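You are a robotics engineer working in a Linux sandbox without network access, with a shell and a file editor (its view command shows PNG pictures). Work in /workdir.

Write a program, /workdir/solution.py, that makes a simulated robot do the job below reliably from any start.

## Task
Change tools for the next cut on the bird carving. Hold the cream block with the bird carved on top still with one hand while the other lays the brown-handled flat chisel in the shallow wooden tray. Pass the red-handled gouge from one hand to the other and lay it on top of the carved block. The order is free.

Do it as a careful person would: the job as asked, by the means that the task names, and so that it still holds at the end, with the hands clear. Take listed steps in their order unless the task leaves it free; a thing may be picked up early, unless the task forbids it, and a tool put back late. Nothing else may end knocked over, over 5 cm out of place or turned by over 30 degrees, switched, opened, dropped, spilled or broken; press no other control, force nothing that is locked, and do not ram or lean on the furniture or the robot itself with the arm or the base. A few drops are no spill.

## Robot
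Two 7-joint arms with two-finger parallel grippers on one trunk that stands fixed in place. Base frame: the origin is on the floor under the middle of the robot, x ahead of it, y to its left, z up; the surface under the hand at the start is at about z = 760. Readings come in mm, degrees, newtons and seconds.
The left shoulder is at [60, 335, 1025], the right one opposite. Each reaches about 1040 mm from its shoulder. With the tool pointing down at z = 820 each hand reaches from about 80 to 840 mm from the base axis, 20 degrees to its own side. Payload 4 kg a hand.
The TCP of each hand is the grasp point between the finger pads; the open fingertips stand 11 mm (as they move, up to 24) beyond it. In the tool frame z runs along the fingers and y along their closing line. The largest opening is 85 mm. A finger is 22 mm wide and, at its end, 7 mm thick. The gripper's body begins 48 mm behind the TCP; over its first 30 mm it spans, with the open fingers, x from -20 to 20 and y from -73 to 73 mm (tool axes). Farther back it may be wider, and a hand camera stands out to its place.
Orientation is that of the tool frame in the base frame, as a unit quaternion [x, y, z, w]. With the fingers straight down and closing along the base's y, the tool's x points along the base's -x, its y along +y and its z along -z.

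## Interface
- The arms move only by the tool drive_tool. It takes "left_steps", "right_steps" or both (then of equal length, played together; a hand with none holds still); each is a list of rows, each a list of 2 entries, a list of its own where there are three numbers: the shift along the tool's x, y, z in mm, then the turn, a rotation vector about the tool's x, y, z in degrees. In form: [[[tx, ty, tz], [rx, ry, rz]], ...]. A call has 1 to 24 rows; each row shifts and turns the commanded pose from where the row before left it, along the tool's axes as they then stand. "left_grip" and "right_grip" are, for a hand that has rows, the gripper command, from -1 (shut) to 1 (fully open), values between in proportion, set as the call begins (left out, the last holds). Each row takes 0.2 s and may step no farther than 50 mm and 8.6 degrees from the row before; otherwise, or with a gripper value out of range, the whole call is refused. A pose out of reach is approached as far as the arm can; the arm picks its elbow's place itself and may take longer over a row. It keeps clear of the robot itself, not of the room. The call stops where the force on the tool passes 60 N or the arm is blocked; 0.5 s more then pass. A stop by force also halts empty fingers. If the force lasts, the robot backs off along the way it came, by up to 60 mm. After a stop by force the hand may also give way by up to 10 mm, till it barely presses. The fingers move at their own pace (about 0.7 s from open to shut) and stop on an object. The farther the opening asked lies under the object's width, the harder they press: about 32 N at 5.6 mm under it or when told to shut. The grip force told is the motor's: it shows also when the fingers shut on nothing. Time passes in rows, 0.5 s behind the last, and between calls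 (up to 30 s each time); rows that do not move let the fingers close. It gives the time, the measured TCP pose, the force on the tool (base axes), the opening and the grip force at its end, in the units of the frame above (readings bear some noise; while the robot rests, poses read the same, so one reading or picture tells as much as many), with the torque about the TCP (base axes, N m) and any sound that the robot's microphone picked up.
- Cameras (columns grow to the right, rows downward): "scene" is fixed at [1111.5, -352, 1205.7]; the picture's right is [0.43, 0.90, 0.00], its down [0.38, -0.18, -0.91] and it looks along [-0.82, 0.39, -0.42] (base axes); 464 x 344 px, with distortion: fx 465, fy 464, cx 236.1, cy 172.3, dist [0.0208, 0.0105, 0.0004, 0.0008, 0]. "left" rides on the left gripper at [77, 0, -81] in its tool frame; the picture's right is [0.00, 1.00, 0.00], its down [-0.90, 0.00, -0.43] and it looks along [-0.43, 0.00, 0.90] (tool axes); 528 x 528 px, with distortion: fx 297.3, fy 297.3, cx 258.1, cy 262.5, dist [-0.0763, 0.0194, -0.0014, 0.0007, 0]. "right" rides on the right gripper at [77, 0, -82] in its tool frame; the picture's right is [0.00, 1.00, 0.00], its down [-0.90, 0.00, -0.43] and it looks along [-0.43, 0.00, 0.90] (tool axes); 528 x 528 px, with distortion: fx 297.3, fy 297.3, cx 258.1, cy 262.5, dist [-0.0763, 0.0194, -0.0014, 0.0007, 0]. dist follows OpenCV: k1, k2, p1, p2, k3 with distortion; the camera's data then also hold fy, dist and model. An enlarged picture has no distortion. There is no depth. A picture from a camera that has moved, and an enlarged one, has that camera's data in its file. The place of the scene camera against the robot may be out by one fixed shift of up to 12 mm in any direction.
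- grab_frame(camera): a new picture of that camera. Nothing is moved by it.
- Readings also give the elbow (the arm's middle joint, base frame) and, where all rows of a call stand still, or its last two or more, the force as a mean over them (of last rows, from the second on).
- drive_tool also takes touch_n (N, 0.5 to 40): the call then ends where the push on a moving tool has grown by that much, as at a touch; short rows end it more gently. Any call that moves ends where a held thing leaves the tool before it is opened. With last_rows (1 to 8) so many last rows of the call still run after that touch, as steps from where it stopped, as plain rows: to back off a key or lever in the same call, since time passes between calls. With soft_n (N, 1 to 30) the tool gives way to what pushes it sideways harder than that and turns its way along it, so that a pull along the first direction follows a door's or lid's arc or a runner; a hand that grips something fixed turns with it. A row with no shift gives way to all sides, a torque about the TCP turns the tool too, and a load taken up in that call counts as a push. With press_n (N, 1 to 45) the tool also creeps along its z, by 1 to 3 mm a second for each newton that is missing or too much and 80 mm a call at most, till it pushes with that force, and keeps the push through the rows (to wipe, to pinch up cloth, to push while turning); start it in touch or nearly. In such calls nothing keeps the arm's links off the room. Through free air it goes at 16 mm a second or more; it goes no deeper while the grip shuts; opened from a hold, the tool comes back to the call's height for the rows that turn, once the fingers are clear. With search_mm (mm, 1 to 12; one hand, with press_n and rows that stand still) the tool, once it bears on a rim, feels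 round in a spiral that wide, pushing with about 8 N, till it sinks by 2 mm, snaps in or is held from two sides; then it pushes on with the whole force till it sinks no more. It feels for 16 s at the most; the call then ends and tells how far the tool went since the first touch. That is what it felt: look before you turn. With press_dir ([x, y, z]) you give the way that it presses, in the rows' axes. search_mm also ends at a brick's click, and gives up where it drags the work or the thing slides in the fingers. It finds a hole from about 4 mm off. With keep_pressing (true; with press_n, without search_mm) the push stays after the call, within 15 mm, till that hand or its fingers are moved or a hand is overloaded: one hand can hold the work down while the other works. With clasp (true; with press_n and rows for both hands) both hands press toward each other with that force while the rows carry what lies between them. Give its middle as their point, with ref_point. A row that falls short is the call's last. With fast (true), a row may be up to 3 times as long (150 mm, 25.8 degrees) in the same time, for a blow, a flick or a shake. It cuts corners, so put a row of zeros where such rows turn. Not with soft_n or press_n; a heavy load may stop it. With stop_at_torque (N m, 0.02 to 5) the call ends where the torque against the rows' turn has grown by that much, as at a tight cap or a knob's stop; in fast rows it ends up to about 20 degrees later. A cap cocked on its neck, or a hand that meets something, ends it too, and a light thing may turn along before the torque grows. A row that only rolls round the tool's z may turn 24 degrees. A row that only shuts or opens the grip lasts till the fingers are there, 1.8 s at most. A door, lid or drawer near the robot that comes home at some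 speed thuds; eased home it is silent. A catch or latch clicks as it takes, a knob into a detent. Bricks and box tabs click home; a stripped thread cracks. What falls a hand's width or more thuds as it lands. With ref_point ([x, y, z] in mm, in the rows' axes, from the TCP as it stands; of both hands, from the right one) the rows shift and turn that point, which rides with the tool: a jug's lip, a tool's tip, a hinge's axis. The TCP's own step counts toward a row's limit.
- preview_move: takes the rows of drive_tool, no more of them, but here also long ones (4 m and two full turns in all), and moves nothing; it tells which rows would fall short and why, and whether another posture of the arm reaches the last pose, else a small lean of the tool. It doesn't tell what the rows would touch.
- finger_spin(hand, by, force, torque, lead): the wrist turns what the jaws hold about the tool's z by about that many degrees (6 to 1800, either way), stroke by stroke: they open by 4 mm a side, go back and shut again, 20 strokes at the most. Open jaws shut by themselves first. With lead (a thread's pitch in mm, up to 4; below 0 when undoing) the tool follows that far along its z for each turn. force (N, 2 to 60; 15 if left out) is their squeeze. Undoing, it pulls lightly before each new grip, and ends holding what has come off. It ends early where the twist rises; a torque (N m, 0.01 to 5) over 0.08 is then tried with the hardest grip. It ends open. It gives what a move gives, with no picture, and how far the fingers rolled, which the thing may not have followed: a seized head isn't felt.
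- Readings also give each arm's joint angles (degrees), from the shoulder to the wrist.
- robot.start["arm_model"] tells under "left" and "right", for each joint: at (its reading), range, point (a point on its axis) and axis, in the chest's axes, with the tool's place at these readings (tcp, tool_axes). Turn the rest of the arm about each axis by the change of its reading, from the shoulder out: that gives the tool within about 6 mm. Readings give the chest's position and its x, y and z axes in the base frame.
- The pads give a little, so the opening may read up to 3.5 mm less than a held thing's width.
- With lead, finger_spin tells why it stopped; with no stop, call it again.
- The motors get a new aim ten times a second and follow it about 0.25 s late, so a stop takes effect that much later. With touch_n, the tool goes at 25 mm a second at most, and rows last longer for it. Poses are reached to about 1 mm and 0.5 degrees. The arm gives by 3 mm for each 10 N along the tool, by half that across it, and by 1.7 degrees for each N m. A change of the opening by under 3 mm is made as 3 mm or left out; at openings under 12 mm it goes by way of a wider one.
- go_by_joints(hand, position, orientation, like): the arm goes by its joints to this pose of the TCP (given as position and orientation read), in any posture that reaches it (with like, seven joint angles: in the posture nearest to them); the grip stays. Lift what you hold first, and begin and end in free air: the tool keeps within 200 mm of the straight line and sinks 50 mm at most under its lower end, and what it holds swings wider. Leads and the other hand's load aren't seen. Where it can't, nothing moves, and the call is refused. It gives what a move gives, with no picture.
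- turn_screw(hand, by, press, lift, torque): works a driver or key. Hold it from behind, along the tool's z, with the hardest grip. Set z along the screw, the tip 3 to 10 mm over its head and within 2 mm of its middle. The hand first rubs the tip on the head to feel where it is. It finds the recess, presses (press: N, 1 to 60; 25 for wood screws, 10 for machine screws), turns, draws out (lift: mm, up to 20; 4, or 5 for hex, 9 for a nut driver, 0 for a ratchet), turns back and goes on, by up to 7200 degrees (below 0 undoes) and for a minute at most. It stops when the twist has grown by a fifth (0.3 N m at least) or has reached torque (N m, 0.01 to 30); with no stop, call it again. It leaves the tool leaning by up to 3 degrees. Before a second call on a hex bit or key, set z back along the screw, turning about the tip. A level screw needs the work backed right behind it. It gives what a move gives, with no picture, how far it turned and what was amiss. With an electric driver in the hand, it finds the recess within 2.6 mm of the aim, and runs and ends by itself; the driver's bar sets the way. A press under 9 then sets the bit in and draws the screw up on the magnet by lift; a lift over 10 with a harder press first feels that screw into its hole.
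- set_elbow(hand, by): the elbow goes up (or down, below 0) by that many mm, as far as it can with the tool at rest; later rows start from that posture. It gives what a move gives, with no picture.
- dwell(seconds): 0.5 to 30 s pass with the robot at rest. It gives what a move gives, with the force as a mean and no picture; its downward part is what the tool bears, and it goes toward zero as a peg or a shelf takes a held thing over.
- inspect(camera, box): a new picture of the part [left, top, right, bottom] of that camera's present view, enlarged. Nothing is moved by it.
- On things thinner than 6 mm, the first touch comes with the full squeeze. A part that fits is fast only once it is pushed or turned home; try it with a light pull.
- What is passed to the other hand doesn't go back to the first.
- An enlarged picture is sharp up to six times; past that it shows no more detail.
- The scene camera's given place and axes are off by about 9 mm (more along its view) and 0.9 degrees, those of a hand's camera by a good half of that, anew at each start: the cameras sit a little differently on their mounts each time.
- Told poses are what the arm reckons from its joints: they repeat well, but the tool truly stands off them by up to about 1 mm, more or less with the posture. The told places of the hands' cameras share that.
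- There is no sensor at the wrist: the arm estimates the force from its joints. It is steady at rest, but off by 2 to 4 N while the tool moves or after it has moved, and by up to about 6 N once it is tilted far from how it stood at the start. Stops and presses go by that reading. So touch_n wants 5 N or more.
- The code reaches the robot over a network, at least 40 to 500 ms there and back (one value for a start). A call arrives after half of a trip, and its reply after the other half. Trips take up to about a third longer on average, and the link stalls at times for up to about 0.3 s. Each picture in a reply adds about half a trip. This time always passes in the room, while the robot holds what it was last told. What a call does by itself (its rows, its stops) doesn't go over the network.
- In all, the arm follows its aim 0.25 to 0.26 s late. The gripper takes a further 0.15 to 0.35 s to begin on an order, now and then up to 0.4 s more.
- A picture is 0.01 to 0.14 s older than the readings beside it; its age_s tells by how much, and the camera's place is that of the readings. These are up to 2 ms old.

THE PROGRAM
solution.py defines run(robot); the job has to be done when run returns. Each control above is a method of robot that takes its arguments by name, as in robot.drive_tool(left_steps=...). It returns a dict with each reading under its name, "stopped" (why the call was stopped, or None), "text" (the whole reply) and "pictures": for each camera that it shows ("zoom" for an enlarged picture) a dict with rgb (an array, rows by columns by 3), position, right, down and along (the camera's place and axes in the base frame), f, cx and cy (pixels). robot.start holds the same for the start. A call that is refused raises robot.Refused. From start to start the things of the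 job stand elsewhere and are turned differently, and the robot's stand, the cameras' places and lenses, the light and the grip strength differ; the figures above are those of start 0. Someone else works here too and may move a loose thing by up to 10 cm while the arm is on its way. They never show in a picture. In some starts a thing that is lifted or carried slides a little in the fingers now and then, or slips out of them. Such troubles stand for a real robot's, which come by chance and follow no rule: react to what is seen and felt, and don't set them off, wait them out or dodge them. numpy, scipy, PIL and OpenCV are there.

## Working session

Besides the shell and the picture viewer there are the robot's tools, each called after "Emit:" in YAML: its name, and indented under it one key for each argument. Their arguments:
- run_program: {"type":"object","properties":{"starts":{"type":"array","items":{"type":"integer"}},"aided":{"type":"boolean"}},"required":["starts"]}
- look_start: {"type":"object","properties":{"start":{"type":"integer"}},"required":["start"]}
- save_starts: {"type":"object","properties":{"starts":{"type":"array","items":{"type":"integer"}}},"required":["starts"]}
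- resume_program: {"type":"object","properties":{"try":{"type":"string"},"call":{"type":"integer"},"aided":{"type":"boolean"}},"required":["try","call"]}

Start 0 reads:
time: 0.0
left_position: [433.9, 152.5, 1053.9]
left_orientation: [0.0, 1.0, 0.0, 0.0]
left_wrist_force: [0.0, 0.0, 0.0]
left_torque: [0.0, 0.0, 0.0]
left_width: 85.1
left_finger_force: 0.0
left_joint angles: [-3.1, 18.9, -39.4, 86.8, 12.1, 78.6, 142.9]
left_elbow: [191.9, 344.2, 1423.8]
right_position: [471.7, -269.9, 1054.9]
right_orientation: [0.0, 1.0, 0.0, 0.001]
right_wrist_force: [0.0, 0.0, 0.0]
right_torque: [0.0, 0.0, 0.0]
right_width: 85.1
right_finger_force: 0.0
right_joint angles: [-36.2, 30.7, -72.6, 85.8, 29.4, 84.8, 143.3]
right_elbow: [223.1, -461.8, 1390.1]
chest position: [-0.0, -0.1, 1024.6]
chest axes: [[1.0, -0.0002, 0.0], [0.0002, 1.0, 0.0], [0.0, 0.0, 1.0]]
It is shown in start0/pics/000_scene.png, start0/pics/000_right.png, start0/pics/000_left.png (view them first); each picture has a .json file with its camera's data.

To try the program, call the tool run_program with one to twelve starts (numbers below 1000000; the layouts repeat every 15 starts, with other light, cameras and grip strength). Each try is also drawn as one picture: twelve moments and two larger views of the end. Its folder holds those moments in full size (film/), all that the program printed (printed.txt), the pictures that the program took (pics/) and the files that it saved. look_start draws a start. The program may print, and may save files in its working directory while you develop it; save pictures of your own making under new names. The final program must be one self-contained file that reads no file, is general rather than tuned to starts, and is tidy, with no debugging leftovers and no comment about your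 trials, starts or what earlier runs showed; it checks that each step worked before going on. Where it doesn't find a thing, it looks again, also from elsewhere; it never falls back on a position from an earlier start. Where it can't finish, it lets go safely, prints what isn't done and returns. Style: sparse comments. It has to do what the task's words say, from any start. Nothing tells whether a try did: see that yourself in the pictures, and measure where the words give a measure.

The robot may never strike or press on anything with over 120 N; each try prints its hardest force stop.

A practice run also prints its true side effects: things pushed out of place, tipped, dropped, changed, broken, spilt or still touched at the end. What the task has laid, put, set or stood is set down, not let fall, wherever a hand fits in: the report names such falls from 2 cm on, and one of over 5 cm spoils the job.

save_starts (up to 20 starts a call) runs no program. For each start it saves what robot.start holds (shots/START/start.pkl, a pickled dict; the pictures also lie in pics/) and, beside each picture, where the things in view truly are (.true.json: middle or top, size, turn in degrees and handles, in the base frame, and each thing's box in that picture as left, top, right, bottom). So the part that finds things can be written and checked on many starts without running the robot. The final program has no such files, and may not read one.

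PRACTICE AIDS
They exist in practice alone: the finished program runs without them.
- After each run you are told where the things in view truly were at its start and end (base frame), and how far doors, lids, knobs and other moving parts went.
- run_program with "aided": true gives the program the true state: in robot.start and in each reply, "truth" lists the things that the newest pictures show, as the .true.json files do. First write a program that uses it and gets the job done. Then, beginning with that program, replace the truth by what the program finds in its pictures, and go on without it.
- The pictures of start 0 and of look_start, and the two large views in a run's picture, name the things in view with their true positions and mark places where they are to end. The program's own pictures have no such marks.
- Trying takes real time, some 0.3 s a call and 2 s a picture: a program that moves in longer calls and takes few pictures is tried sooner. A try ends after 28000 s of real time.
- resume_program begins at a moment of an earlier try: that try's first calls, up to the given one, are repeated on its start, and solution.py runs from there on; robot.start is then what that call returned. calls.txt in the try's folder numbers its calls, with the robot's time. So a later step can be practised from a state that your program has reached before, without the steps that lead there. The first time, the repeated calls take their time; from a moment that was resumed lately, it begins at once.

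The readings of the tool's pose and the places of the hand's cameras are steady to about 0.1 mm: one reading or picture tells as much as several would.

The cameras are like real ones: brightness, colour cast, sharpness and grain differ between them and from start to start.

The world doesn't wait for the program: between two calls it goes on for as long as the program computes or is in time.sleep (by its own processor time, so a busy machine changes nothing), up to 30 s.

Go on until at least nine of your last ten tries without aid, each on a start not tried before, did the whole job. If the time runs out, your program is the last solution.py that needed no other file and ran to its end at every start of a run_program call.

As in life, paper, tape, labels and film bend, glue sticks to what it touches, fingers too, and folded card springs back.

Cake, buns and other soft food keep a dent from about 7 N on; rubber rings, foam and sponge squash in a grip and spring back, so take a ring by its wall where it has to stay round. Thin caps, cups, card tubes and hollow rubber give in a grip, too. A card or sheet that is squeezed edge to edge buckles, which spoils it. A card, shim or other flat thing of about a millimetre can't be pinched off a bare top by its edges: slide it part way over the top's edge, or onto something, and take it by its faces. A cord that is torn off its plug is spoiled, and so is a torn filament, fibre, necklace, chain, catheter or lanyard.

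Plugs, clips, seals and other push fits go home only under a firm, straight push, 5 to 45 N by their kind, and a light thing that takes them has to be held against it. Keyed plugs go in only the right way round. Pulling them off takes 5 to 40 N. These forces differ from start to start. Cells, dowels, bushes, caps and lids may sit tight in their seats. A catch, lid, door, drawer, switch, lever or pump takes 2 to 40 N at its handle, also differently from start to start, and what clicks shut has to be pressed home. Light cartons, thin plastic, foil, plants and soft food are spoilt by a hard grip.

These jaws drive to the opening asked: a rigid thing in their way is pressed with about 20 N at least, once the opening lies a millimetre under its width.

```bash
cd /workdir && ls -laR . | head -50 && cat start0/pics/*.json && nproc && free -g && python3 -c "import cv2, scipy, numpy; print(cv2.__version__, scipy.__version__, numpy.__version__)"
```

```text
.:
total 16
drwxr-xr-x  4 agent agent 4096 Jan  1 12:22 .
drwxr-xr-x 22 root  root  4096 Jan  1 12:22 ..
drwxr-xr-x  2 agent agent 4096 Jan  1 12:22 pics
drwxr-xr-x  3 agent agent 4096 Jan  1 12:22 start0

./pics:
total 8
drwxr-xr-x 2 agent agent 4096 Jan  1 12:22 .
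drwxr-xr-x 4 agent agent 4096 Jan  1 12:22 ..

./start0:
total 12
drwxr-xr-x 3 agent agent 4096 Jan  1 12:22 .
drwxr-xr-x 4 agent agent 4096 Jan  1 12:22 ..
drwxr-xr-x 2 agent agent 4096 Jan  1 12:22 pics

./start0/pics:
total 996
drwxr-xr-x 2 agent agent   4096 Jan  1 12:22 .
drwxr-xr-x 3 agent agent   4096 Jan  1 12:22 ..
-rw-r--r-- 1 agent agent    270 Jan  1  1970 000_left.json
-rw-r--r-- 1 agent agent 372060 Jan  1  1970 000_left.png
-rw-r--r-- 1 agent agent    272 Jan  1  1970 000_right.json
-rw-r--r-- 1 agent agent 378119 Jan  1  1970 000_right.png
-rw-r--r-- 1 agent agent    274 Jan  1  1970 000_scene.json
-rw-r--r-- 1 agent agent 242774 Jan  1  1970 000_scene.png
{"position": [356.6, 152.9, 1135.6], "right": [-0.0005, 1.0, 0.0011], "down": [0.9032, -0.0, 0.4292], "along": [0.4292, 0.0012, -0.9032], "f": 297.3, "cx": 258.1, "cy": 262.5, "fy": 297.3, "dist": [-0.0763, 0.0194, -0.0014, 0.0007, 0], "model": "radial", "age_s": 0.042}{"position": [395.3, -269.3, 1136.1], "right": [-0.0007, 1.0, 0.001], "down": [0.9028, 0.0001, 0.4299], "along": [0.4299, 0.0012, -0.9028], "f": 297.3, "cx": 258.1, "cy": 262.5, "fy": 297.3, "dist": [-0.0763, 0.0194, -0.0014, 0.0007, 0], "model": "radial", "age_s": 0.046}{"position": [1111.5, -352.0, 1205.7], "right": [0.4281, 0.9037, 0.0], "down": [0.3833, -0.1816, -0.9056], "along": [-0.8184, 0.3877, -0.4242], "f": 465.0, "cx": 236.1, "cy": 172.3, "fy": 464.0, "dist": [0.0208, 0.0105, 0.0004, 0.0008, 0], "model": "radial", "age_s": 0.116}2
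               total        used        free      shared  buff/cache   available
Mem:               3           0           3           0           0           3
Swap:              0           0           0
4.12.0 1.16.1 2.3.5
```

View /workdir/start0/pics/000_scene.png

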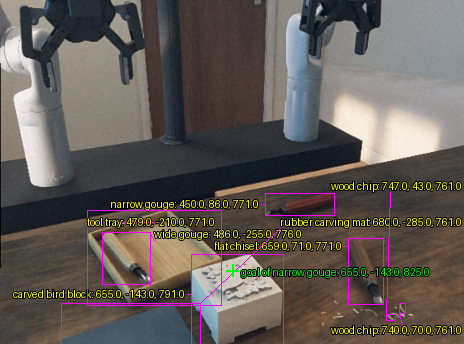

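View /workdir/start0/pics/000_right.png

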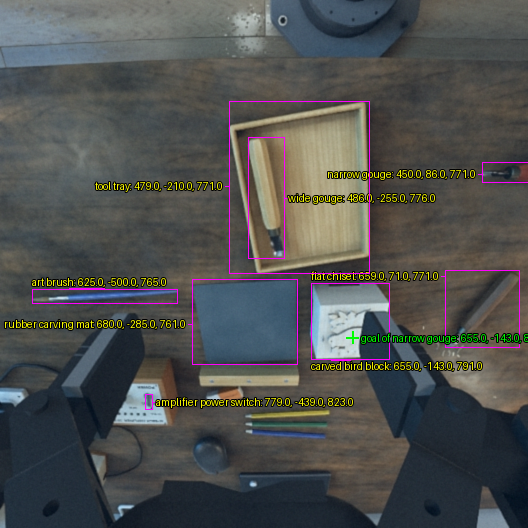

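View /workdir/start0/pics/000_left.png

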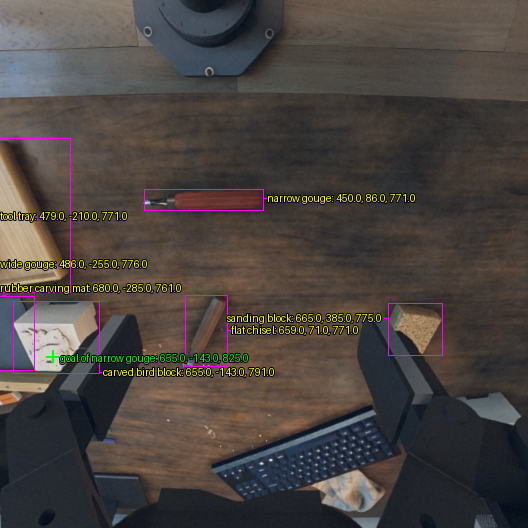

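Emit:
save_starts:
  starts: [0,1,2,3,4,5,6,7,8,9,10,11,12,13,14]

```text
shots/0: start.pkl, pics/000_scene.true.json, pics/000_right.true.json, pics/000_left.true.json
shots/1: start.pkl, pics/000_scene.true.json, pics/000_right.true.json, pics/000_left.true.json
shots/2: start.pkl, pics/000_scene.true.json, pics/000_right.true.json, pics/000_left.true.json
shots/3: start.pkl, pics/000_scene.true.json, pics/000_right.true.json, pics/000_left.true.json
shots/4: start.pkl, pics/000_scene.true.json, pics/000_right.true.json, pics/000_left.true.json
shots/5: start.pkl, pics/000_scene.true.json, pics/000_right.true.json, pics/000_left.true.json
shots/6: start.pkl, pics/000_scene.true.json, pics/000_right.true.json, pics/000_left.true.json
shots/7: start.pkl, pics/000_scene.true.json, pics/000_right.true.json, pics/000_left.true.json
shots/8: start.pkl, pics/000_scene.true.json, pics/000_right.true.json, pics/000_left.true.json
shots/9: start.pkl, pics/000_scene.true.json, pics/000_right.true.json, pics/000_left.true.json
shots/10: start.pkl, pics/000_scene.true.json, pics/000_right.true.json, pics/000_left.true.json
shots/11: start.pkl, pics/000_scene.true.json, pics/000_right.true.json, pics/000_left.true.json
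shots/12: start.pkl, pics/000_scene.true.json, pics/000_right.true.json, pics/000_left.true.json
shots/13: start.pkl, pics/000_scene.true.json, pics/000_right.true.json, pics/000_left.true.json
shots/14: start.pkl, pics/000_scene.true.json, pics/000_right.true.json, pics/000_left.true.json
```

```bash
cd /workdir && ls -R shots/0 && cat shots/0/pics/000_right.true.json && echo && cat shots/0/pics/000_left.true.json && echo && cat shots/0/pics/000_scene.true.json && python3 -c "
import pickle
d=pickle.load(open('shots/0/start.pkl','rb'))
for k,v in d.items():
    if k=='pictures':
        for c,p in v.items(): print(c,{a:(b if a!='rgb' else b.shape) for a,b in p.items()})
    else: print(k,':',v)
"
```

```text
shots/0:
pics
start.pkl

shots/0/pics:
000_left.json
000_left.png
000_left.true.json
000_right.json
000_right.png
000_right.true.json
000_scene.json
000_scene.png
000_scene.true.json
{"time_s": 0.0, "things": [{"name": "carved bird block", "centre": [655.0, -143.0, 791.0], "size": [90.0, 90.0, 62.0], "yaw": -179.0, "tilt": 0, "foot_top_z": [760.0, 822.0], "box": [311, 283, 389, 359]}, {"name": "flat chisel", "centre": [659.0, 71.0, 771.0], "size": [150.0, 21.0, 21.0], "yaw": -25.0, "tilt": 0, "foot_top_z": [760.0, 781.0], "box": [445, 270, 519, 347]}, {"name": "tool tray", "top": [479.0, -210.0, 765.0], "size": [170.0, 134.0], "yaw": 9.0}, {"name": "narrow gouge", "centre": [450.0, 86.0, 771.0], "size": [150.0, 21.0, 21.0], "yaw": -88.0, "tilt": 0, "foot_top_z": [760.0, 781.0], "box": [482, 162, 536, 182]}, {"name": "wide gouge", "centre": [486.0, -255.0, 776.0], "size": [150.0, 21.0, 21.0], "yaw": 11.0, "tilt": 0, "foot_top_z": [765.0, 786.0], "box": [248, 137, 284, 258]}, {"name": "tool tray", "centre": [479.0, -210.0, 771.0], "size": [185.0, 150.0, 22.0], "yaw":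 9.0, "tilt": 0, "foot_top_z": [760.0, 782.0], "box": [229, 101, 369, 273]}, {"name": "rubber carving mat", "centre": [680.0, -285.0, 761.0], "size": [150.0, 150.0, 3.0], "yaw": -87.0, "tilt": 0, "foot_top_z": [760.0, 763.0], "box": [192, 279, 297, 364]}, {"name": "art brush", "centre": [625.0, -500.0, 765.0], "size": [225.0, 9.0, 10.0], "yaw": -87.0, "tilt": 0, "foot_top_z": [760.0, 770.0], "box": [32, 289, 177, 303]}, {"name": "amplifier power switch", "centre": [779.0, -439.0, 823.0], "handles": [[779.0, -436.0, 830.0]], "moves": "turns", "axis": [1.0, 0.0, 0.0], "pivot": [779.0, -443.0, 813.0], "now": -22.0, "shut_open": [-22.0, 22.0], "box": [145, 394, 152, 409]}, {"name": "sanding block", "centre": [665.0, 385.0, 775.0], "size": [110.0, 62.0, 30.0], "yaw": -10.0, "tilt": 0, "foot_top_z": [760.0, 790.0]}, {"name": "wood chip", "centre": [740.0, 70.0, 761.0], "size": [10.0, 17.0, 2.0], "yaw": -90.0, "tilt": 0, "foot_top_z": [760.0, 762.0]}, {"name": "wood chip", "centre": [747.0, 43.0, 761.0], "size": [5.0, 14.0, 2.0], "yaw": -90.0, "tilt": 0, "foot_top_z": [760.0, 762.0]}]}
{"time_s": 0.0, "things": [{"name": "carved bird block", "centre": [655.0, -143.0, 791.0], "size": [90.0, 90.0, 62.0], "yaw": -179.0, "tilt": 0, "foot_top_z": [760.0, 822.0], "box": [13, 301, 99, 373]}, {"name": "flat chisel", "centre": [659.0, 71.0, 771.0], "size": [150.0, 21.0, 21.0], "yaw": -25.0, "tilt": 0, "foot_top_z": [760.0, 781.0], "box": [185, 295, 227, 366]}, {"name": "tool tray", "top": [479.0, -210.0, 765.0], "size": [170.0, 134.0], "yaw": 9.0}, {"name": "narrow gouge", "centre": [450.0, 86.0, 771.0], "size": [150.0, 21.0, 21.0], "yaw": -88.0, "tilt": 0, "foot_top_z": [760.0, 781.0], "box": [144, 189, 263, 210]}, {"name": "wide gouge", "centre": [486.0, -255.0, 776.0], "size": [150.0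, 21.0, 21.0], "yaw": 11.0, "tilt": 0, "foot_top_z": [765.0, 786.0], "box": [-20, 254, -9, 278]}, {"name": "tool tray", "centre": [479.0, -210.0, 771.0], "size": [185.0, 150.0, 22.0], "yaw": 9.0, "tilt": 0, "foot_top_z": [760.0, 782.0], "box": [-19, 138, 70, 292]}, {"name": "rubber carving mat", "centre": [680.0, -285.0, 761.0], "size": [150.0, 150.0, 3.0], "yaw": -87.0, "tilt": 0, "foot_top_z": [760.0, 763.0], "box": [-19, 296, 34, 370]}, {"name": "art brush", "centre": [625.0, -500.0, 765.0], "size": [225.0, 9.0, 10.0], "yaw": -87.0, "tilt": 0, "foot_top_z": [760.0, 770.0]}, {"name": "amplifier power switch", "centre": [779.0, -439.0, 823.0], "handles": [[779.0, -436.0, 830.0]], "moves": "turns", "axis": [1.0, 0.0, 0.0], "pivot": [779.0, -443.0, 813.0], "now": -22.0, "shut_open": [-22.0, 22.0]}, {"name": "sanding block", "centre": [665.0, 385.0, 775.0], "size": [110.0, 62.0, 30.0], "yaw": -10.0, "tilt": 0, "foot_top_z": [760.0, 790.0], "box": [388, 303, 442, 355]}, {"name": "wood chip", "centre": [740.0, 70.0, 761.0], "size": [10.0, 17.0, 2.0], "yaw": -90.0, "tilt": 0, "foot_top_z": [760.0, 762.0]}, {"name": "wood chip", "centre": [747.0, 43.0, 761.0], "size": [5.0, 14.0, 2.0], "yaw": -90.0, "tilt": 0, "foot_top_z": [760.0, 762.0]}]}
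{"time_s": 0.0, "things": [{"name": "carved bird block", "centre": [655.0, -143.0, 791.0], "size": [90.0, 90.0, 62.0], "yaw": -179.0, "tilt": 0, "foot_top_z": [760.0, 822.0], "box": [191, 254, 283, 347]}, {"name": "flat chisel", "centre": [659.0, 71.0, 771.0], "size": [150.0, 21.0, 21.0], "yaw": -25.0, "tilt": 0, "foot_top_z": [760.0, 781.0], "box": [348, 238, 383, 304]}, {"name": "tool tray", "top": [479.0, -210.0, 765.0], "size": [170.0, 134.0], "yaw": 9.0}, {"name": "narrow gouge", "centre": [450.0, 86.0, 771.0], "size": [150.0, 21.0, 21.0], "yaw": -88.0, "tilt": 0, "foot_top_z": [760.0, 781.0], "box": [265, 193, 334, 215]}, {"name": "wide gouge", "centre": [486.0, -255.0, 776.0], "size": [150.0, 21.0, 21.0], "yaw": 11.0, "tilt": 0, "foot_top_z": [765.0, 786.0], "box": [102, 232, 150, 284]}, {"name": "tool tray", "centre": [479.0, -210.0, 771.0], "size": [185.0, 150.0, 22.0], "yaw": 9.0, "tilt": 0, "foot_top_z": [760.0, 782.0], "box": [87, 210, 221, 305]}, {"name": "rubber carving mat", "centre": [680.0, -285.0, 761.0], "size": [150.0, 150.0, 3.0], "yaw": -87.0, "tilt": 0, "foot_top_z": [760.0, 763.0], "box": [61, 303, 200, 349]}, {"name": "art brush", "centre": [625.0, -500.0, 765.0], "size": [225.0, 9.0, 10.0], "yaw": -87.0, "tilt": 0, "foot_top_z": [760.0, 770.0]}, {"name": "amplifier power switch", "centre": [779.0, -439.0, 823.0], "handles": [[779.0, -436.0, 830.0]], "moves": "turns", "axis": [1.0, 0.0, 0.0], "pivot": [779.0, -443.0, 813.0], "now": -22.0, "shut_open": [-22.0, 22.0]}, {"name": "sanding block", "centre": [665.0, 385.0, 775.0], "size": [110.0, 62.0, 30.0], "yaw": -10.0, "tilt": 0, "foot_top_z": [760.0, 790.0]}, {"name": "wood chip", "centre": [740.0, 70.0, 761.0], "size": [10.0, 17.0, 2.0], "yaw": -90.0, "tilt": 0, "foot_top_z": [760.0, 762.0], "box":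 [399, 303, 405, 313]}, {"name": "wood chip", "centre": [747.0, 43.0, 761.0], "size": [5.0, 14.0, 2.0], "yaw": -90.0, "tilt": 0, "foot_top_z": [760.0, 762.0], "box": [386, 314, 395, 320]}]}stopped : None
text : time: 0.0
left_position: [433.9, 152.5, 1053.9]
left_orientation: [0.0, 1.0, 0.0, 0.0]
left_wrist_force: [0.0, 0.0, 0.0]
left_torque: [0.0, 0.0, 0.0]
left_width: 85.1
left_finger_force: 0.0
left_joint angles: [-3.1, 18.9, -39.4, 86.8, 12.1, 78.6, 142.9]
left_elbow: [191.9, 344.2, 1423.8]
right_position: [471.7, -269.9, 1054.9]
right_orientation: [0.0, 1.0, 0.0, 0.001]
right_wrist_force: [0.0, 0.0, 0.0]
right_torque: [0.0, 0.0, 0.0]
right_width: 85.1
right_finger_force: 0.0
right_joint angles: [-36.2, 30.7, -72.6, 85.8, 29.4, 84.8, 143.3]
right_elbow: [223.1, -461.8, 1390.1]
chest position: [-0.0, -0.1, 1024.6]
chest axes: [[1.0, -0.0002, 0.0], [0.0002, 1.0, 0.0], [0.0, 0.0, 1.0]]
time : 0.0
left_position : [433.9, 152.5, 1053.9]
left_orientation : [0.0, 1.0, 0.0, 0.0]
left_wrist_force : [0.0, 0.0, 0.0]
left_torque : [0.0, 0.0, 0.0]
left_width : 85.1
left_finger_force : 0.0
left_joint angles : [-3.1, 18.9, -39.4, 86.8, 12.1, 78.6, 142.9]
left_elbow : [191.9, 344.2, 1423.8]
right_position : [471.7, -269.9, 1054.9]
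right_orientation : [0.0, 1.0, 0.0, 0.001]
right_wrist_force : [0.0, 0.0, 0.0]
right_torque : [0.0, 0.0, 0.0]
right_width : 85.1
right_finger_force : 0.0
right_joint angles : [-36.2, 30.7, -72.6, 85.8, 29.4, 84.8, 143.3]
right_elbow : [223.1, -461.8, 1390.1]
chest position : [-0.0, -0.1, 1024.6]
chest axes : [[1.0, -0.0002, 0.0], [0.0002, 1.0, 0.0], [0.0, 0.0, 1.0]]
scene {'position': array([1111.5, -352. , 1205.7]), 'right': array([0.4281, 0.9037, 0.    ]), 'down': array([ 0.3833, -0.1816, -0.9056]), 'along': array([-0.8184,  0.3877, -0.4242]), 'f': 465.0, 'cx': 236.1, 'cy': 172.3, 'fy': 464.0, 'dist': array([0.0208, 0.0105, 0.0004, 0.0008, 0.    ]), 'model': 'radial', 'age_s': 0.116, 'rgb': (344, 464, 3)}
right {'position': array([ 395.3, -269.3, 1136.1]), 'right': array([-7.e-04,  1.e+00,  1.e-03]), 'down': array([9.028e-01, 1.000e-04, 4.299e-01]), 'along': array([ 0.4299,  0.0012, -0.9028]), 'f': 297.3, 'cx': 258.1, 'cy': 262.5, 'fy': 297.3, 'dist': array([-0.0763,  0.0194, -0.0014,  0.0007,  0.    ]), 'model': 'radial', 'age_s': 0.046, 'rgb': (528, 528, 3)}
left {'position': array([ 356.6,  152.9, 1135.6]), 'right': array([-5.0e-04,  1.0e+00,  1.1e-03]), 'down': array([ 0.9032, -0.    ,  0.4292]), 'along': array([ 0.4292,  0.0012, -0.9032]), 'f': 297.3, 'cx': 258.1, 'cy': 262.5, 'fy': 297.3, 'dist': array([-0.0763,  0.0194, -0.0014,  0.0007,  0.    ]), 'model': 'radial', 'age_s': 0.042, 'rgb': (528, 528, 3)}
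arm_model : {'left': {'at': [-3.08, 18.9, -39.36, 86.78, 12.11, 78.63, 142.85], 'range': [[-175.0, 175.0], [-126.0, 126.0], [-175.0, 175.0], [2.0, 145.0], [-175.0, 175.0], [-117.0, 117.0], [-175.0, 175.0]], 'point': [[60.0, 330.0, -128.4], [59.7, 335.4, 0.0], [127.4, 345.4, 199.0], [191.9, 343.9, 399.4], [351.3, 215.4, 359.6], [434.0, 152.6, 338.8], [433.9, 152.4, 171.3]], 'axis': [[0.0, 0.0, -1.0], [-0.0538, 0.9986, 0.0], [0.3235, 0.0174, 0.9461], [0.5575, 0.8043, -0.2055], [0.7815, -0.592, -0.197], [0.6038, 0.7971, 0.0001], [0.0002, 0.0, -1.0]], 'slides': [False, False, False, False, False, False, False], 'tcp': [433.9, 152.4, 29.3], 'tool_axes': [[-1.0, 0.0, -0.0002], [0.0, 1.0, 0.0], [0.0002, 0.0, -1.0]]}, 'right': {'at': [-36.18, 30.75, -72.63, 85.81, 29.38, 84.82, 143.3], 'range': [[-175.0, 175.0], [-126.0, 126.0], [-175.0, 175.0], [2.0, 145.0], [-175.0, 175.0], [-117.0, 117.0], [-175.0, 175.0]], 'point': [[60.0, -330.0, -128.4], [56.8, -334.3, 0.0], [139.9, -403.0, 180.8], [223.6, -461.9, 364.7], [387.0, -333.2, 349.2], [471.4, -270.0, 339.7], [471.5, -269.9, 172.3]], 'axis': [[0.0, 0.0, 1.0], [0.5904, 0.8071, 0.0], [-0.4127, 0.3018, -0.8594], [-0.4859, 0.7252, 0.4879], [-0.7986, -0.5952, 0.0894], [-0.5976, 0.8018, -0.0008], [-0.0013, 0.0001, 1.0]], 'slides': [False, False, False, False, False, False, False], 'tcp': [471.7, -269.9, 30.2], 'tool_axes': [[-1.0, -0.0001, -0.0013], [-0.0001, 1.0, -0.0001], [0.0013, -0.0001, -1.0]]}}
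```

```bash
cd /workdir && cat > dev_list.py <<'E'
import json,pickle,sys,glob
for s in map(int,sys.argv[1:]):
    d=pickle.load(open(f'shots/{s}/start.pkl','rb'))
    print('== start',s,'L',d['left_position'],d['left_orientation'],'R',d['right_position'],d['right_orientation'],'scene',d['pictures']['scene']['position'], 'chest',d['chest position'])
    t=json.load(open(f'shots/{s}/pics/000_right.true.json'))
    for th in t['things']:
        if 'centre' in th and th['name']!='wood chip': print('   ',th['name'],th['centre'],th.get('size'),th.get('yaw'),th.get('foot_top_z'))
E
python3 dev_list.py $(seq 0 14)
```

```text
== start 0 L [433.9, 152.5, 1053.9] [0.0, 1.0, 0.0, 0.0] R [471.7, -269.9, 1054.9] [0.0, 1.0, 0.0, 0.001] scene [1111.5 -352.  1205.7] chest [-0.0, -0.1, 1024.6]
    carved bird block [655.0, -143.0, 791.0] [90.0, 90.0, 62.0] -179.0 [760.0, 822.0]
    flat chisel [659.0, 71.0, 771.0] [150.0, 21.0, 21.0] -25.0 [760.0, 781.0]
    narrow gouge [450.0, 86.0, 771.0] [150.0, 21.0, 21.0] -88.0 [760.0, 781.0]
    wide gouge [486.0, -255.0, 776.0] [150.0, 21.0, 21.0] 11.0 [765.0, 786.0]
    tool tray [479.0, -210.0, 771.0] [185.0, 150.0, 22.0] 9.0 [760.0, 782.0]
    rubber carving mat [680.0, -285.0, 761.0] [150.0, 150.0, 3.0] -87.0 [760.0, 763.0]
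    art brush [625.0, -500.0, 765.0] [225.0, 9.0, 10.0] -87.0 [760.0, 770.0]
    amplifier power switch [779.0, -439.0, 823.0] None None None
    sanding block [665.0, 385.0, 775.0] [110.0, 62.0, 30.0] -10.0 [760.0, 790.0]
== start 1 L [473.6, 266.2, 1035.6] [0.0, 1.0, 0.0, 0.0] R [491.2, -233.4, 1016.3] [0.001, 1.0, 0.0, 0.001] scene [ 773.6  842.4 1097.8] chest [-0.0, 0.0, 1024.8]
    carved bird block [659.0, -128.0, 791.0] [90.0, 90.0, 62.0] -124.0 [760.0, 822.0]
    flat chisel [559.0, 71.0, 771.0] [150.0, 21.0, 21.0] -25.0 [760.0, 781.0]
    narrow gouge [349.0, 336.0, 771.0] [150.0, 21.0, 21.0] 43.0 [760.0, 781.0]
    rubber carving mat [580.0, -285.0, 761.0] [150.0, 150.0, 3.0] -87.0 [760.0, 763.0]
    sanding block [565.0, 385.0, 775.0] [110.0, 62.0, 30.0] -10.0 [760.0, 790.0]
    wide gouge [370.0, -105.0, 776.0] [150.0, 21.0, 21.0] 76.0 [765.0, 786.0]
    tool tray [327.0, -93.0, 771.0] [185.0, 150.0, 22.0] 74.0 [760.0, 782.0]
    eraser [730.0, -330.0, 766.0] [62.0, 22.0, 12.0] -70.0 [760.0, 772.0]
    source knob [682.0, -489.0, 822.0] None None None
    art brush [525.0, -500.0, 765.0] [225.0, 9.0, 10.0] -87.0 [760.0, 770.0]
    pencil [786.0, -221.0, 764.0] [7.0, 8.0, 160.0] -87.0 [760.0, 767.0]
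    control key [765.0, 362.0, 776.0] None None None
== start 2 L [441.8, 130.0, 1051.6] [-0.001, 1.0, 0.0, 0.0] R [477.8, -259.8, 999.2] [0.001, 1.0, 0.0, 0.001] scene [  99.6  627.5 1063.1] chest [-0.0, 0.1, 1024.9]
    carved bird block [816.0, -87.0, 791.0] [90.0, 90.0, 62.0] 152.0 [760.0, 822.0]
    flat chisel [659.0, 21.0, 771.0] [150.0, 21.0, 21.0] -25.0 [760.0, 781.0]
    narrow gouge [458.0, 124.0, 771.0] [150.0, 21.0, 21.0] 134.0 [760.0, 781.0]
    wide gouge [442.0, -189.0, 776.0] [150.0, 21.0, 21.0] -102.0 [765.0, 786.0]
    tool tray [486.0, -200.0, 771.0] [185.0, 150.0, 22.0] -104.0 [760.0, 782.0]
    rubber carving mat [680.0, -335.0, 761.0] [150.0, 150.0, 3.0] -87.0 [760.0, 763.0]
    art brush [625.0, -550.0, 765.0] [225.0, 9.0, 10.0] -87.0 [760.0, 770.0]
    sanding block [665.0, 335.0, 775.0] [110.0, 62.0, 30.0] -10.0 [760.0, 790.0]
    eraser [830.0, -380.0, 766.0] [62.0, 22.0, 12.0] -70.0 [760.0, 772.0]
    source knob [782.0, -539.0, 822.0] None None None
== start 3 L [423.4, 341.7, 1067.6] [0.0, 1.0, 0.0, 0.001] R [375.0, -22.8, 1080.9] [0.001, 1.0, 0.0, 0.0] scene [ 236.8  816.2 1238. ] chest [0.1, 0.0, 1024.7]
    carved bird block [597.0, 204.0, 791.0] [90.0, 90.0, 62.0] -93.0 [760.0, 822.0]
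    flat chisel [559.0, 71.0, 771.0] [150.0, 21.0, 21.0] -25.0 [760.0, 781.0]
    narrow gouge [413.0, 203.0, 771.0] [150.0, 21.0, 21.0] -150.0 [760.0, 781.0]
    wide gouge [365.0, 37.0, 776.0] [150.0, 21.0, 21.0] 132.0 [765.0, 786.0]
    tool tray [330.0, 8.0, 771.0] [185.0, 150.0, 22.0] 130.0 [760.0, 782.0]
    sanding block [565.0, 385.0, 775.0] [110.0, 62.0, 30.0] -10.0 [760.0, 790.0]
    control key [765.0, 362.0, 776.0] None None None
== start 4 L [497.4, 219.7, 1055.8] [0.001, 1.0, -0.001, 0.001] R [465.4, -280.6, 1017.5] [0.001, 1.0, 0.001, 0.0] scene [ 867.8 -655.4 1204.7] chest [0.1, -0.1, 1024.9]
    carved bird block [713.0, -145.0, 791.0] [90.0, 90.0, 62.0] -176.0 [760.0, 822.0]
    flat chisel [559.0, 21.0, 771.0] [150.0, 21.0, 21.0] -25.0 [760.0, 781.0]
    narrow gouge [309.0, 269.0, 771.0] [150.0, 21.0, 21.0] -126.0 [760.0, 781.0]
    wide gouge [434.0, -138.0, 776.0] [150.0, 21.0, 21.0] -86.0 [765.0, 786.0]
    rubber carving mat [580.0, -335.0, 761.0] [150.0, 150.0, 3.0] -87.0 [760.0, 763.0]
    tool tray [479.0, -136.0, 771.0] [185.0, 150.0, 22.0] -88.0 [760.0, 782.0]
    sanding block [565.0, 335.0, 775.0] [110.0, 62.0, 30.0] -10.0 [760.0, 790.0]
    eraser [730.0, -380.0, 766.0] [62.0, 22.0, 12.0] -70.0 [760.0, 772.0]
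    art brush [525.0, -550.0, 765.0] [225.0, 9.0, 10.0] -87.0 [760.0, 770.0]
    control key [765.0, 312.0, 776.0] None None None
    function key [777.0, 292.0, 776.0] None None None
    alt key [790.0, 272.0, 776.0] None None None
    pencil [786.0, -271.0, 764.0] [7.0, 8.0, 160.0] -87.0 [760.0, 767.0]
    shift key [786.0, 314.0, 778.0] None None None
== start 5 L [498.8, 216.5, 1061.2] [-0.002, 1.0, 0.0, 0.0] R [525.5, -138.3, 1033.5] [0.001, 1.0, 0.0, -0.001] scene [ 366.3 1009.5 1375.1] chest [0.1, 0.0, 1024.8]
    carved bird block [620.0, 154.0, 791.0] [90.0, 90.0, 62.0] 86.0 [760.0, 822.0]
    flat chisel [559.0, 21.0, 771.0] [150.0, 21.0, 21.0] -25.0 [760.0, 781.0]
    narrow gouge [445.0, 192.0, 771.0] [150.0, 21.0, 21.0] 148.0 [760.0, 781.0]
    sanding block [565.0, 335.0, 775.0] [110.0, 62.0, 30.0] -10.0 [760.0, 790.0]
    rubber carving mat [580.0, -335.0, 761.0] [150.0, 150.0, 3.0] -87.0 [760.0, 763.0]
    tool tray [331.0, -309.0, 771.0] [185.0, 150.0, 22.0] 12.0 [760.0, 782.0]
    wide gouge [340.0, -353.0, 776.0] [150.0, 21.0, 21.0] 14.0 [765.0, 786.0]
    pencil [786.0, -271.0, 764.0] [7.0, 8.0, 160.0] -87.0 [760.0, 767.0]
    control key [765.0, 312.0, 776.0] None None None
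    function key [777.0, 292.0, 776.0] None None None
    alt key [790.0, 272.0, 776.0] None None None
    eraser [730.0, -380.0, 766.0] [62.0, 22.0, 12.0] -70.0 [760.0, 772.0]
    shift key [786.0, 314.0, 778.0] None None None
== start 6 L [454.1, 71.8, 1045.0] [0.0, 1.0, 0.0, 0.0] R [485.3, -355.5, 1021.6] [0.0, 1.0, 0.0, 0.0] scene [ 371.1  762.2 1121. ] chest [-0.1, 0.0, 1024.7]
    carved bird block [549.0, -243.0, 791.0] [90.0, 90.0, 62.0] -63.0 [760.0, 822.0]
    flat chisel [559.0, -29.0, 771.0] [150.0, 21.0, 21.0] -25.0 [760.0, 781.0]
    narrow gouge [336.0, 201.0, 771.0] [150.0, 21.0, 21.0] 30.0 [760.0, 781.0]
    rubber carving mat [580.0, -385.0, 761.0] [150.0, 150.0, 3.0] -87.0 [760.0, 763.0]
    tool tray [381.0, -150.0, 771.0] [185.0, 150.0, 22.0] -100.0 [760.0, 782.0]
    wide gouge [336.0, -142.0, 776.0] [150.0, 21.0, 21.0] -98.0 [765.0, 786.0]
    sanding block [565.0, 285.0, 775.0] [110.0, 62.0, 30.0] -10.0 [760.0, 790.0]
    eraser [730.0, -430.0, 766.0] [62.0, 22.0, 12.0] -70.0 [760.0, 772.0]
    source knob [682.0, -589.0, 822.0] None None None
    art brush [525.0, -600.0, 765.0] [225.0, 9.0, 10.0] -87.0 [760.0, 770.0]
    pencil [786.0, -321.0, 764.0] [7.0, 8.0, 160.0] -87.0 [760.0, 767.0]
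    amplifier [700.0, -600.0, 787.0] [170.0, 110.0, 55.0] -90.0 [760.0, 815.0]
    volume knob [685.0, -645.0, 822.0] None None None
    pencil [815.0, -320.0, 764.0] [7.0, 8.0, 160.0] -92.0 [760.0, 767.0]
== start 7 L [536.1, 88.6, 1021.1] [0.0, 1.0, 0.0, 0.0] R [522.5, -336.5, 1017.4] [0.0, 1.0, -0.001, 0.0] scene [ 402.5  761.5 1078.2] chest [-0.3, -0.1, 1024.7]
    carved bird block [740.0, -157.0, 791.0] [90.0, 90.0, 62.0] -129.0 [760.0, 822.0]
    flat chisel [609.0, 21.0, 771.0] [150.0, 21.0, 21.0] -25.0 [760.0, 781.0]
    narrow gouge [333.0, 117.0, 771.0] [150.0, 21.0, 21.0] 113.0 [760.0, 781.0]
    wide gouge [441.0, -269.0, 776.0] [150.0, 21.0, 21.0] 160.0 [765.0, 786.0]
    tool tray [424.0, -311.0, 771.0] [185.0, 150.0, 22.0] 158.0 [760.0, 782.0]
    rubber carving mat [630.0, -335.0, 761.0] [150.0, 150.0, 3.0] -87.0 [760.0, 763.0]
    art brush [575.0, -550.0, 765.0] [225.0, 9.0, 10.0] -87.0 [760.0, 770.0]
    source knob [732.0, -539.0, 822.0] None None None
    sanding block [615.0, 335.0, 775.0] [110.0, 62.0, 30.0] -10.0 [760.0, 790.0]
    eraser [780.0, -380.0, 766.0] [62.0, 22.0, 12.0] -70.0 [760.0, 772.0]
    amplifier [750.0, -550.0, 787.0] [170.0, 110.0, 55.0] -90.0 [760.0, 815.0]
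    volume knob [735.0, -595.0, 822.0] None None None
    pencil [836.0, -270.0, 764.0] [7.0, 8.0, 160.0] -87.0 [760.0, 767.0]
    speaker plug [777.0, -602.0, 826.0] [15.0, 15.0, 46.0] -90.0 [803.0, 849.0]
== start 8 L [434.1, 151.6, 1050.1] [0.0, 1.0, 0.0, 0.0] R [499.8, -351.1, 1058.3] [0.0, 1.0, 0.0, 0.0] scene [ 172.8  626.5 1068.8] chest [-0.0, -0.1, 1024.7]
    carved bird block [736.0, -199.0, 791.0] [90.0, 90.0, 62.0] 98.0 [760.0, 822.0]
    flat chisel [609.0, 21.0, 771.0] [150.0, 21.0, 21.0] -25.0 [760.0, 781.0]
    narrow gouge [447.0, 80.0, 771.0] [150.0, 21.0, 21.0] -179.0 [760.0, 781.0]
    rubber carving mat [630.0, -335.0, 761.0] [150.0, 150.0, 3.0] -87.0 [760.0, 763.0]
    amplifier power switch [729.0, -489.0, 823.0] None None None
    art brush [575.0, -550.0, 765.0] [225.0, 9.0, 10.0] -87.0 [760.0, 770.0]
    tool tray [402.0, -141.0, 771.0] [185.0, 150.0, 22.0] -170.0 [760.0, 782.0]
    wide gouge [394.0, -97.0, 776.0] [150.0, 21.0, 21.0] -168.0 [765.0, 786.0]
    sanding block [615.0, 335.0, 775.0] [110.0, 62.0, 30.0] -10.0 [760.0, 790.0]
    source knob [732.0, -539.0, 822.0] None None None
    eraser [780.0, -380.0, 766.0] [62.0, 22.0, 12.0] -70.0 [760.0, 772.0]
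    volume knob [735.0, -595.0, 822.0] None None None
    amplifier [750.0, -550.0, 787.0] [170.0, 110.0, 55.0] -90.0 [760.0, 815.0]
    speaker plug [777.0, -603.0, 826.0] [15.0, 15.0, 46.0] -90.0 [803.0, 849.0]
== start 9 L [437.7, 141.4, 1098.5] [0.0, 1.0, -0.001, -0.001] R [504.7, -202.5, 1013.1] [0.0, 1.0, 0.0, 0.001] scene [1038.8 -654.3 1286.4] chest [-0.0, 0.0, 1024.8]
    carved bird block [768.0, -53.0, 791.0] [90.0, 90.0, 62.0] -121.0 [760.0, 822.0]
    flat chisel [609.0, 71.0, 771.0] [150.0, 21.0, 21.0] -25.0 [760.0, 781.0]
    narrow gouge [360.0, 236.0, 771.0] [150.0, 21.0, 21.0] 52.0 [760.0, 781.0]
    wide gouge [451.0, -295.0, 776.0] [150.0, 21.0, 21.0] 105.0 [765.0, 786.0]
    tool tray [407.0, -305.0, 771.0] [185.0, 150.0, 22.0] 103.0 [760.0, 782.0]
    rubber carving mat [630.0, -285.0, 761.0] [150.0, 150.0, 3.0] -87.0 [760.0, 763.0]
    eraser [780.0, -330.0, 766.0] [62.0, 22.0, 12.0] -70.0 [760.0, 772.0]
    art brush [575.0, -500.0, 765.0] [225.0, 9.0, 10.0] -87.0 [760.0, 770.0]
    source knob [732.0, -489.0, 822.0] None None None
    pencil [836.0, -221.0, 764.0] [7.0, 8.0, 160.0] -87.0 [760.0, 767.0]
    pencil [865.0, -220.0, 764.0] [7.0, 8.0, 160.0] -92.0 [760.0, 767.0]
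    sanding block [615.0, 385.0, 775.0] [110.0, 62.0, 30.0] -10.0 [760.0, 790.0]
    amplifier [750.0, -500.0, 787.0] [170.0, 110.0, 55.0] -90.0 [760.0, 815.0]
== start 10 L [452.2, 84.2, 1107.4] [0.0, 1.0, 0.0, 0.0] R [468.3, -276.7, 1088.3] [0.002, 1.0, 0.0, 0.0] scene [ 939.  -603.8 1176.4] chest [0.0, -0.0, 1024.7]
    carved bird block [641.0, -226.0, 791.0] [90.0, 90.0, 62.0] -180.0 [760.0, 822.0]
    flat chisel [559.0, -29.0, 771.0] [150.0, 21.0, 21.0] -25.0 [760.0, 781.0]
    narrow gouge [289.0, 189.0, 771.0] [150.0, 21.0, 21.0] -170.0 [760.0, 781.0]
    rubber carving mat [580.0, -385.0, 761.0] [150.0, 150.0, 3.0] -87.0 [760.0, 763.0]
    wide gouge [309.0, 36.0, 776.0] [150.0, 21.0, 21.0] -168.0 [765.0, 786.0]
    tool tray [317.0, -8.0, 771.0] [185.0, 150.0, 22.0] -170.0 [760.0, 782.0]
    sanding block [565.0, 285.0, 775.0] [110.0, 62.0, 30.0] -10.0 [760.0, 790.0]
    amplifier power switch [679.0, -539.0, 823.0] None None None
    eraser [730.0, -430.0, 766.0] [62.0, 22.0, 12.0] -70.0 [760.0, 772.0]
== start 11 L [531.7, 113.0, 1003.0] [0.0, 1.0, -0.001, 0.0] R [493.8, -227.3, 1047.3] [0.001, 1.0, 0.0, 0.0] scene [ 678.9 -743.6 1244.6] chest [-0.0, 0.1, 1024.8]
    carved bird block [753.0, -178.0, 791.0] [90.0, 90.0, 62.0] 178.0 [760.0, 822.0]
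    flat chisel [609.0, -29.0, 771.0] [150.0, 21.0, 21.0] -25.0 [760.0, 781.0]
    narrow gouge [449.0, 213.0, 771.0] [150.0, 21.0, 21.0] -82.0 [760.0, 781.0]
    wide gouge [398.0, -206.0, 776.0] [150.0, 21.0, 21.0] -2.0 [765.0, 786.0]
    sanding block [615.0, 285.0, 775.0] [110.0, 62.0, 30.0] -10.0 [760.0, 790.0]
    tool tray [401.0, -161.0, 771.0] [185.0, 150.0, 22.0] -4.0 [760.0, 782.0]
    rubber carving mat [630.0, -385.0, 761.0] [150.0, 150.0, 3.0] -87.0 [760.0, 763.0]
    control key [815.0, 262.0, 776.0] None None None
    function key [827.0, 242.0, 776.0] None None None
    alt key [840.0, 222.0, 776.0] None None None
    shift key [836.0, 264.0, 778.0] None None None
    letter z key [852.0, 238.0, 778.0] None None None
    letter x key [863.0, 222.0, 778.0] None None None
    space bar [879.0, 161.0, 776.0] None None None
== start 12 L [541.5, 43.5, 1095.2] [0.001, 1.0, 0.0, 0.0] R [421.5, -344.0, 1096.1] [0.002, 1.0, 0.0, 0.0] scene [ 668.5  518.4 1135.8] chest [-0.1, -0.1, 1024.8]
    carved bird block [654.0, -205.0, 791.0] [90.0, 90.0, 62.0] -162.0 [760.0, 822.0]
    flat chisel [609.0, -29.0, 771.0] [150.0, 21.0, 21.0] -25.0 [760.0, 781.0]
    narrow gouge [508.0, -121.0, 771.0] [150.0, 21.0, 21.0] 8.0 [760.0, 781.0]
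    wide gouge [407.0, -323.0, 776.0] [150.0, 21.0, 21.0] 15.0 [765.0, 786.0]
    tool tray [397.0, -279.0, 771.0] [185.0, 150.0, 22.0] 13.0 [760.0, 782.0]
    rubber carving mat [630.0, -385.0, 761.0] [150.0, 150.0, 3.0] -87.0 [760.0, 763.0]
    sanding block [615.0, 285.0, 775.0] [110.0, 62.0, 30.0] -10.0 [760.0, 790.0]
== start 13 L [455.7, 62.8, 1108.0] [0.0, 1.0, -0.001, 0.0] R [449.4, -412.4, 1082.3] [-0.001, 1.0, -0.002, 0.001] scene [ 854.2  569.9 1118.9] chest [-0.1, -0.1, 1024.7]
    carved bird block [743.0, -242.0, 791.0] [90.0, 90.0, 62.0] 174.0 [760.0, 822.0]
    flat chisel [609.0, -29.0, 771.0] [150.0, 21.0, 21.0] -25.0 [760.0, 781.0]
    narrow gouge [375.0, 44.0, 771.0] [150.0, 21.0, 21.0] -118.0 [760.0, 781.0]
    wide gouge [399.0, -358.0, 776.0] [150.0, 21.0, 21.0] 113.0 [765.0, 786.0]
    tool tray [357.0, -374.0, 771.0] [185.0, 150.0, 22.0] 111.0 [760.0, 782.0]
    rubber carving mat [630.0, -385.0, 761.0] [150.0, 150.0, 3.0] -87.0 [760.0, 763.0]
    art brush [575.0, -600.0, 765.0] [225.0, 9.0, 10.0] -87.0 [760.0, 770.0]
    amplifier power switch [729.0, -539.0, 823.0] None None None
    source knob [732.0, -589.0, 822.0] None None None
    sanding block [615.0, 285.0, 775.0] [110.0, 62.0, 30.0] -10.0 [760.0, 790.0]
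== start 14 L [436.2, 145.2, 1086.6] [-0.001, 1.0, -0.001, 0.0] R [408.1, -211.8, 1081.6] [0.0, 1.0, 0.0, 0.0] scene [ 180.9 -756.  1057.3] chest [0.1, 0.1, 1024.8]
    carved bird block [592.0, -193.0, 791.0] [90.0, 90.0, 62.0] 175.0 [760.0, 822.0]
    flat chisel [609.0, 21.0, 771.0] [150.0, 21.0, 21.0] -25.0 [760.0, 781.0]
    narrow gouge [329.0, 242.0, 771.0] [150.0, 21.0, 21.0] 52.0 [760.0, 781.0]
    wide gouge [397.0, -153.0, 776.0] [150.0, 21.0, 21.0] 76.0 [765.0, 786.0]
    tool tray [354.0, -140.0, 771.0] [185.0, 150.0, 22.0] 74.0 [760.0, 782.0]
    sanding block [615.0, 335.0, 775.0] [110.0, 62.0, 30.0] -10.0 [760.0, 790.0]
    rubber carving mat [630.0, -335.0, 761.0] [150.0, 150.0, 3.0] -87.0 [760.0, 763.0]
```

```bash
cd /workdir && mkdir -p my && cat > dev_mont.py <<'E'
import pickle,sys,numpy as np,cv2
out=sys.argv[1]
rows=[]
for s in map(int,sys.argv[2:]):
    d=pickle.load(open(f'shots/{s}/start.pkl','rb'))
    ims=[]
    for c in ['right','left','scene']:
        im=d['pictures'][c]['rgb']
        o=np.zeros((528,528,3),np.uint8); h,w=im.shape[:2]; o[:min(h,528),:min(w,528)]=im[:528,:528]
        cv2.putText(o,f'{s} {c} {im.shape}',(5,20),0,0.6,(255,255,0),2)
        ims.append(o)
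    rows.append(np.hstack(ims))
cv2.imwrite(out,np.vstack(rows)[:,:,::-1])
E
python3 dev_mont.py my/m0.png 0 1 2; python3 dev_mont.py my/m1.png 3 4 5; python3 dev_mont.py my/m2.png 6 7 8; python3 dev_mont.py my/m3.png 9 10 11; python3 dev_mont.py my/m4.png 12 13 14
```

```text
(no output)
```

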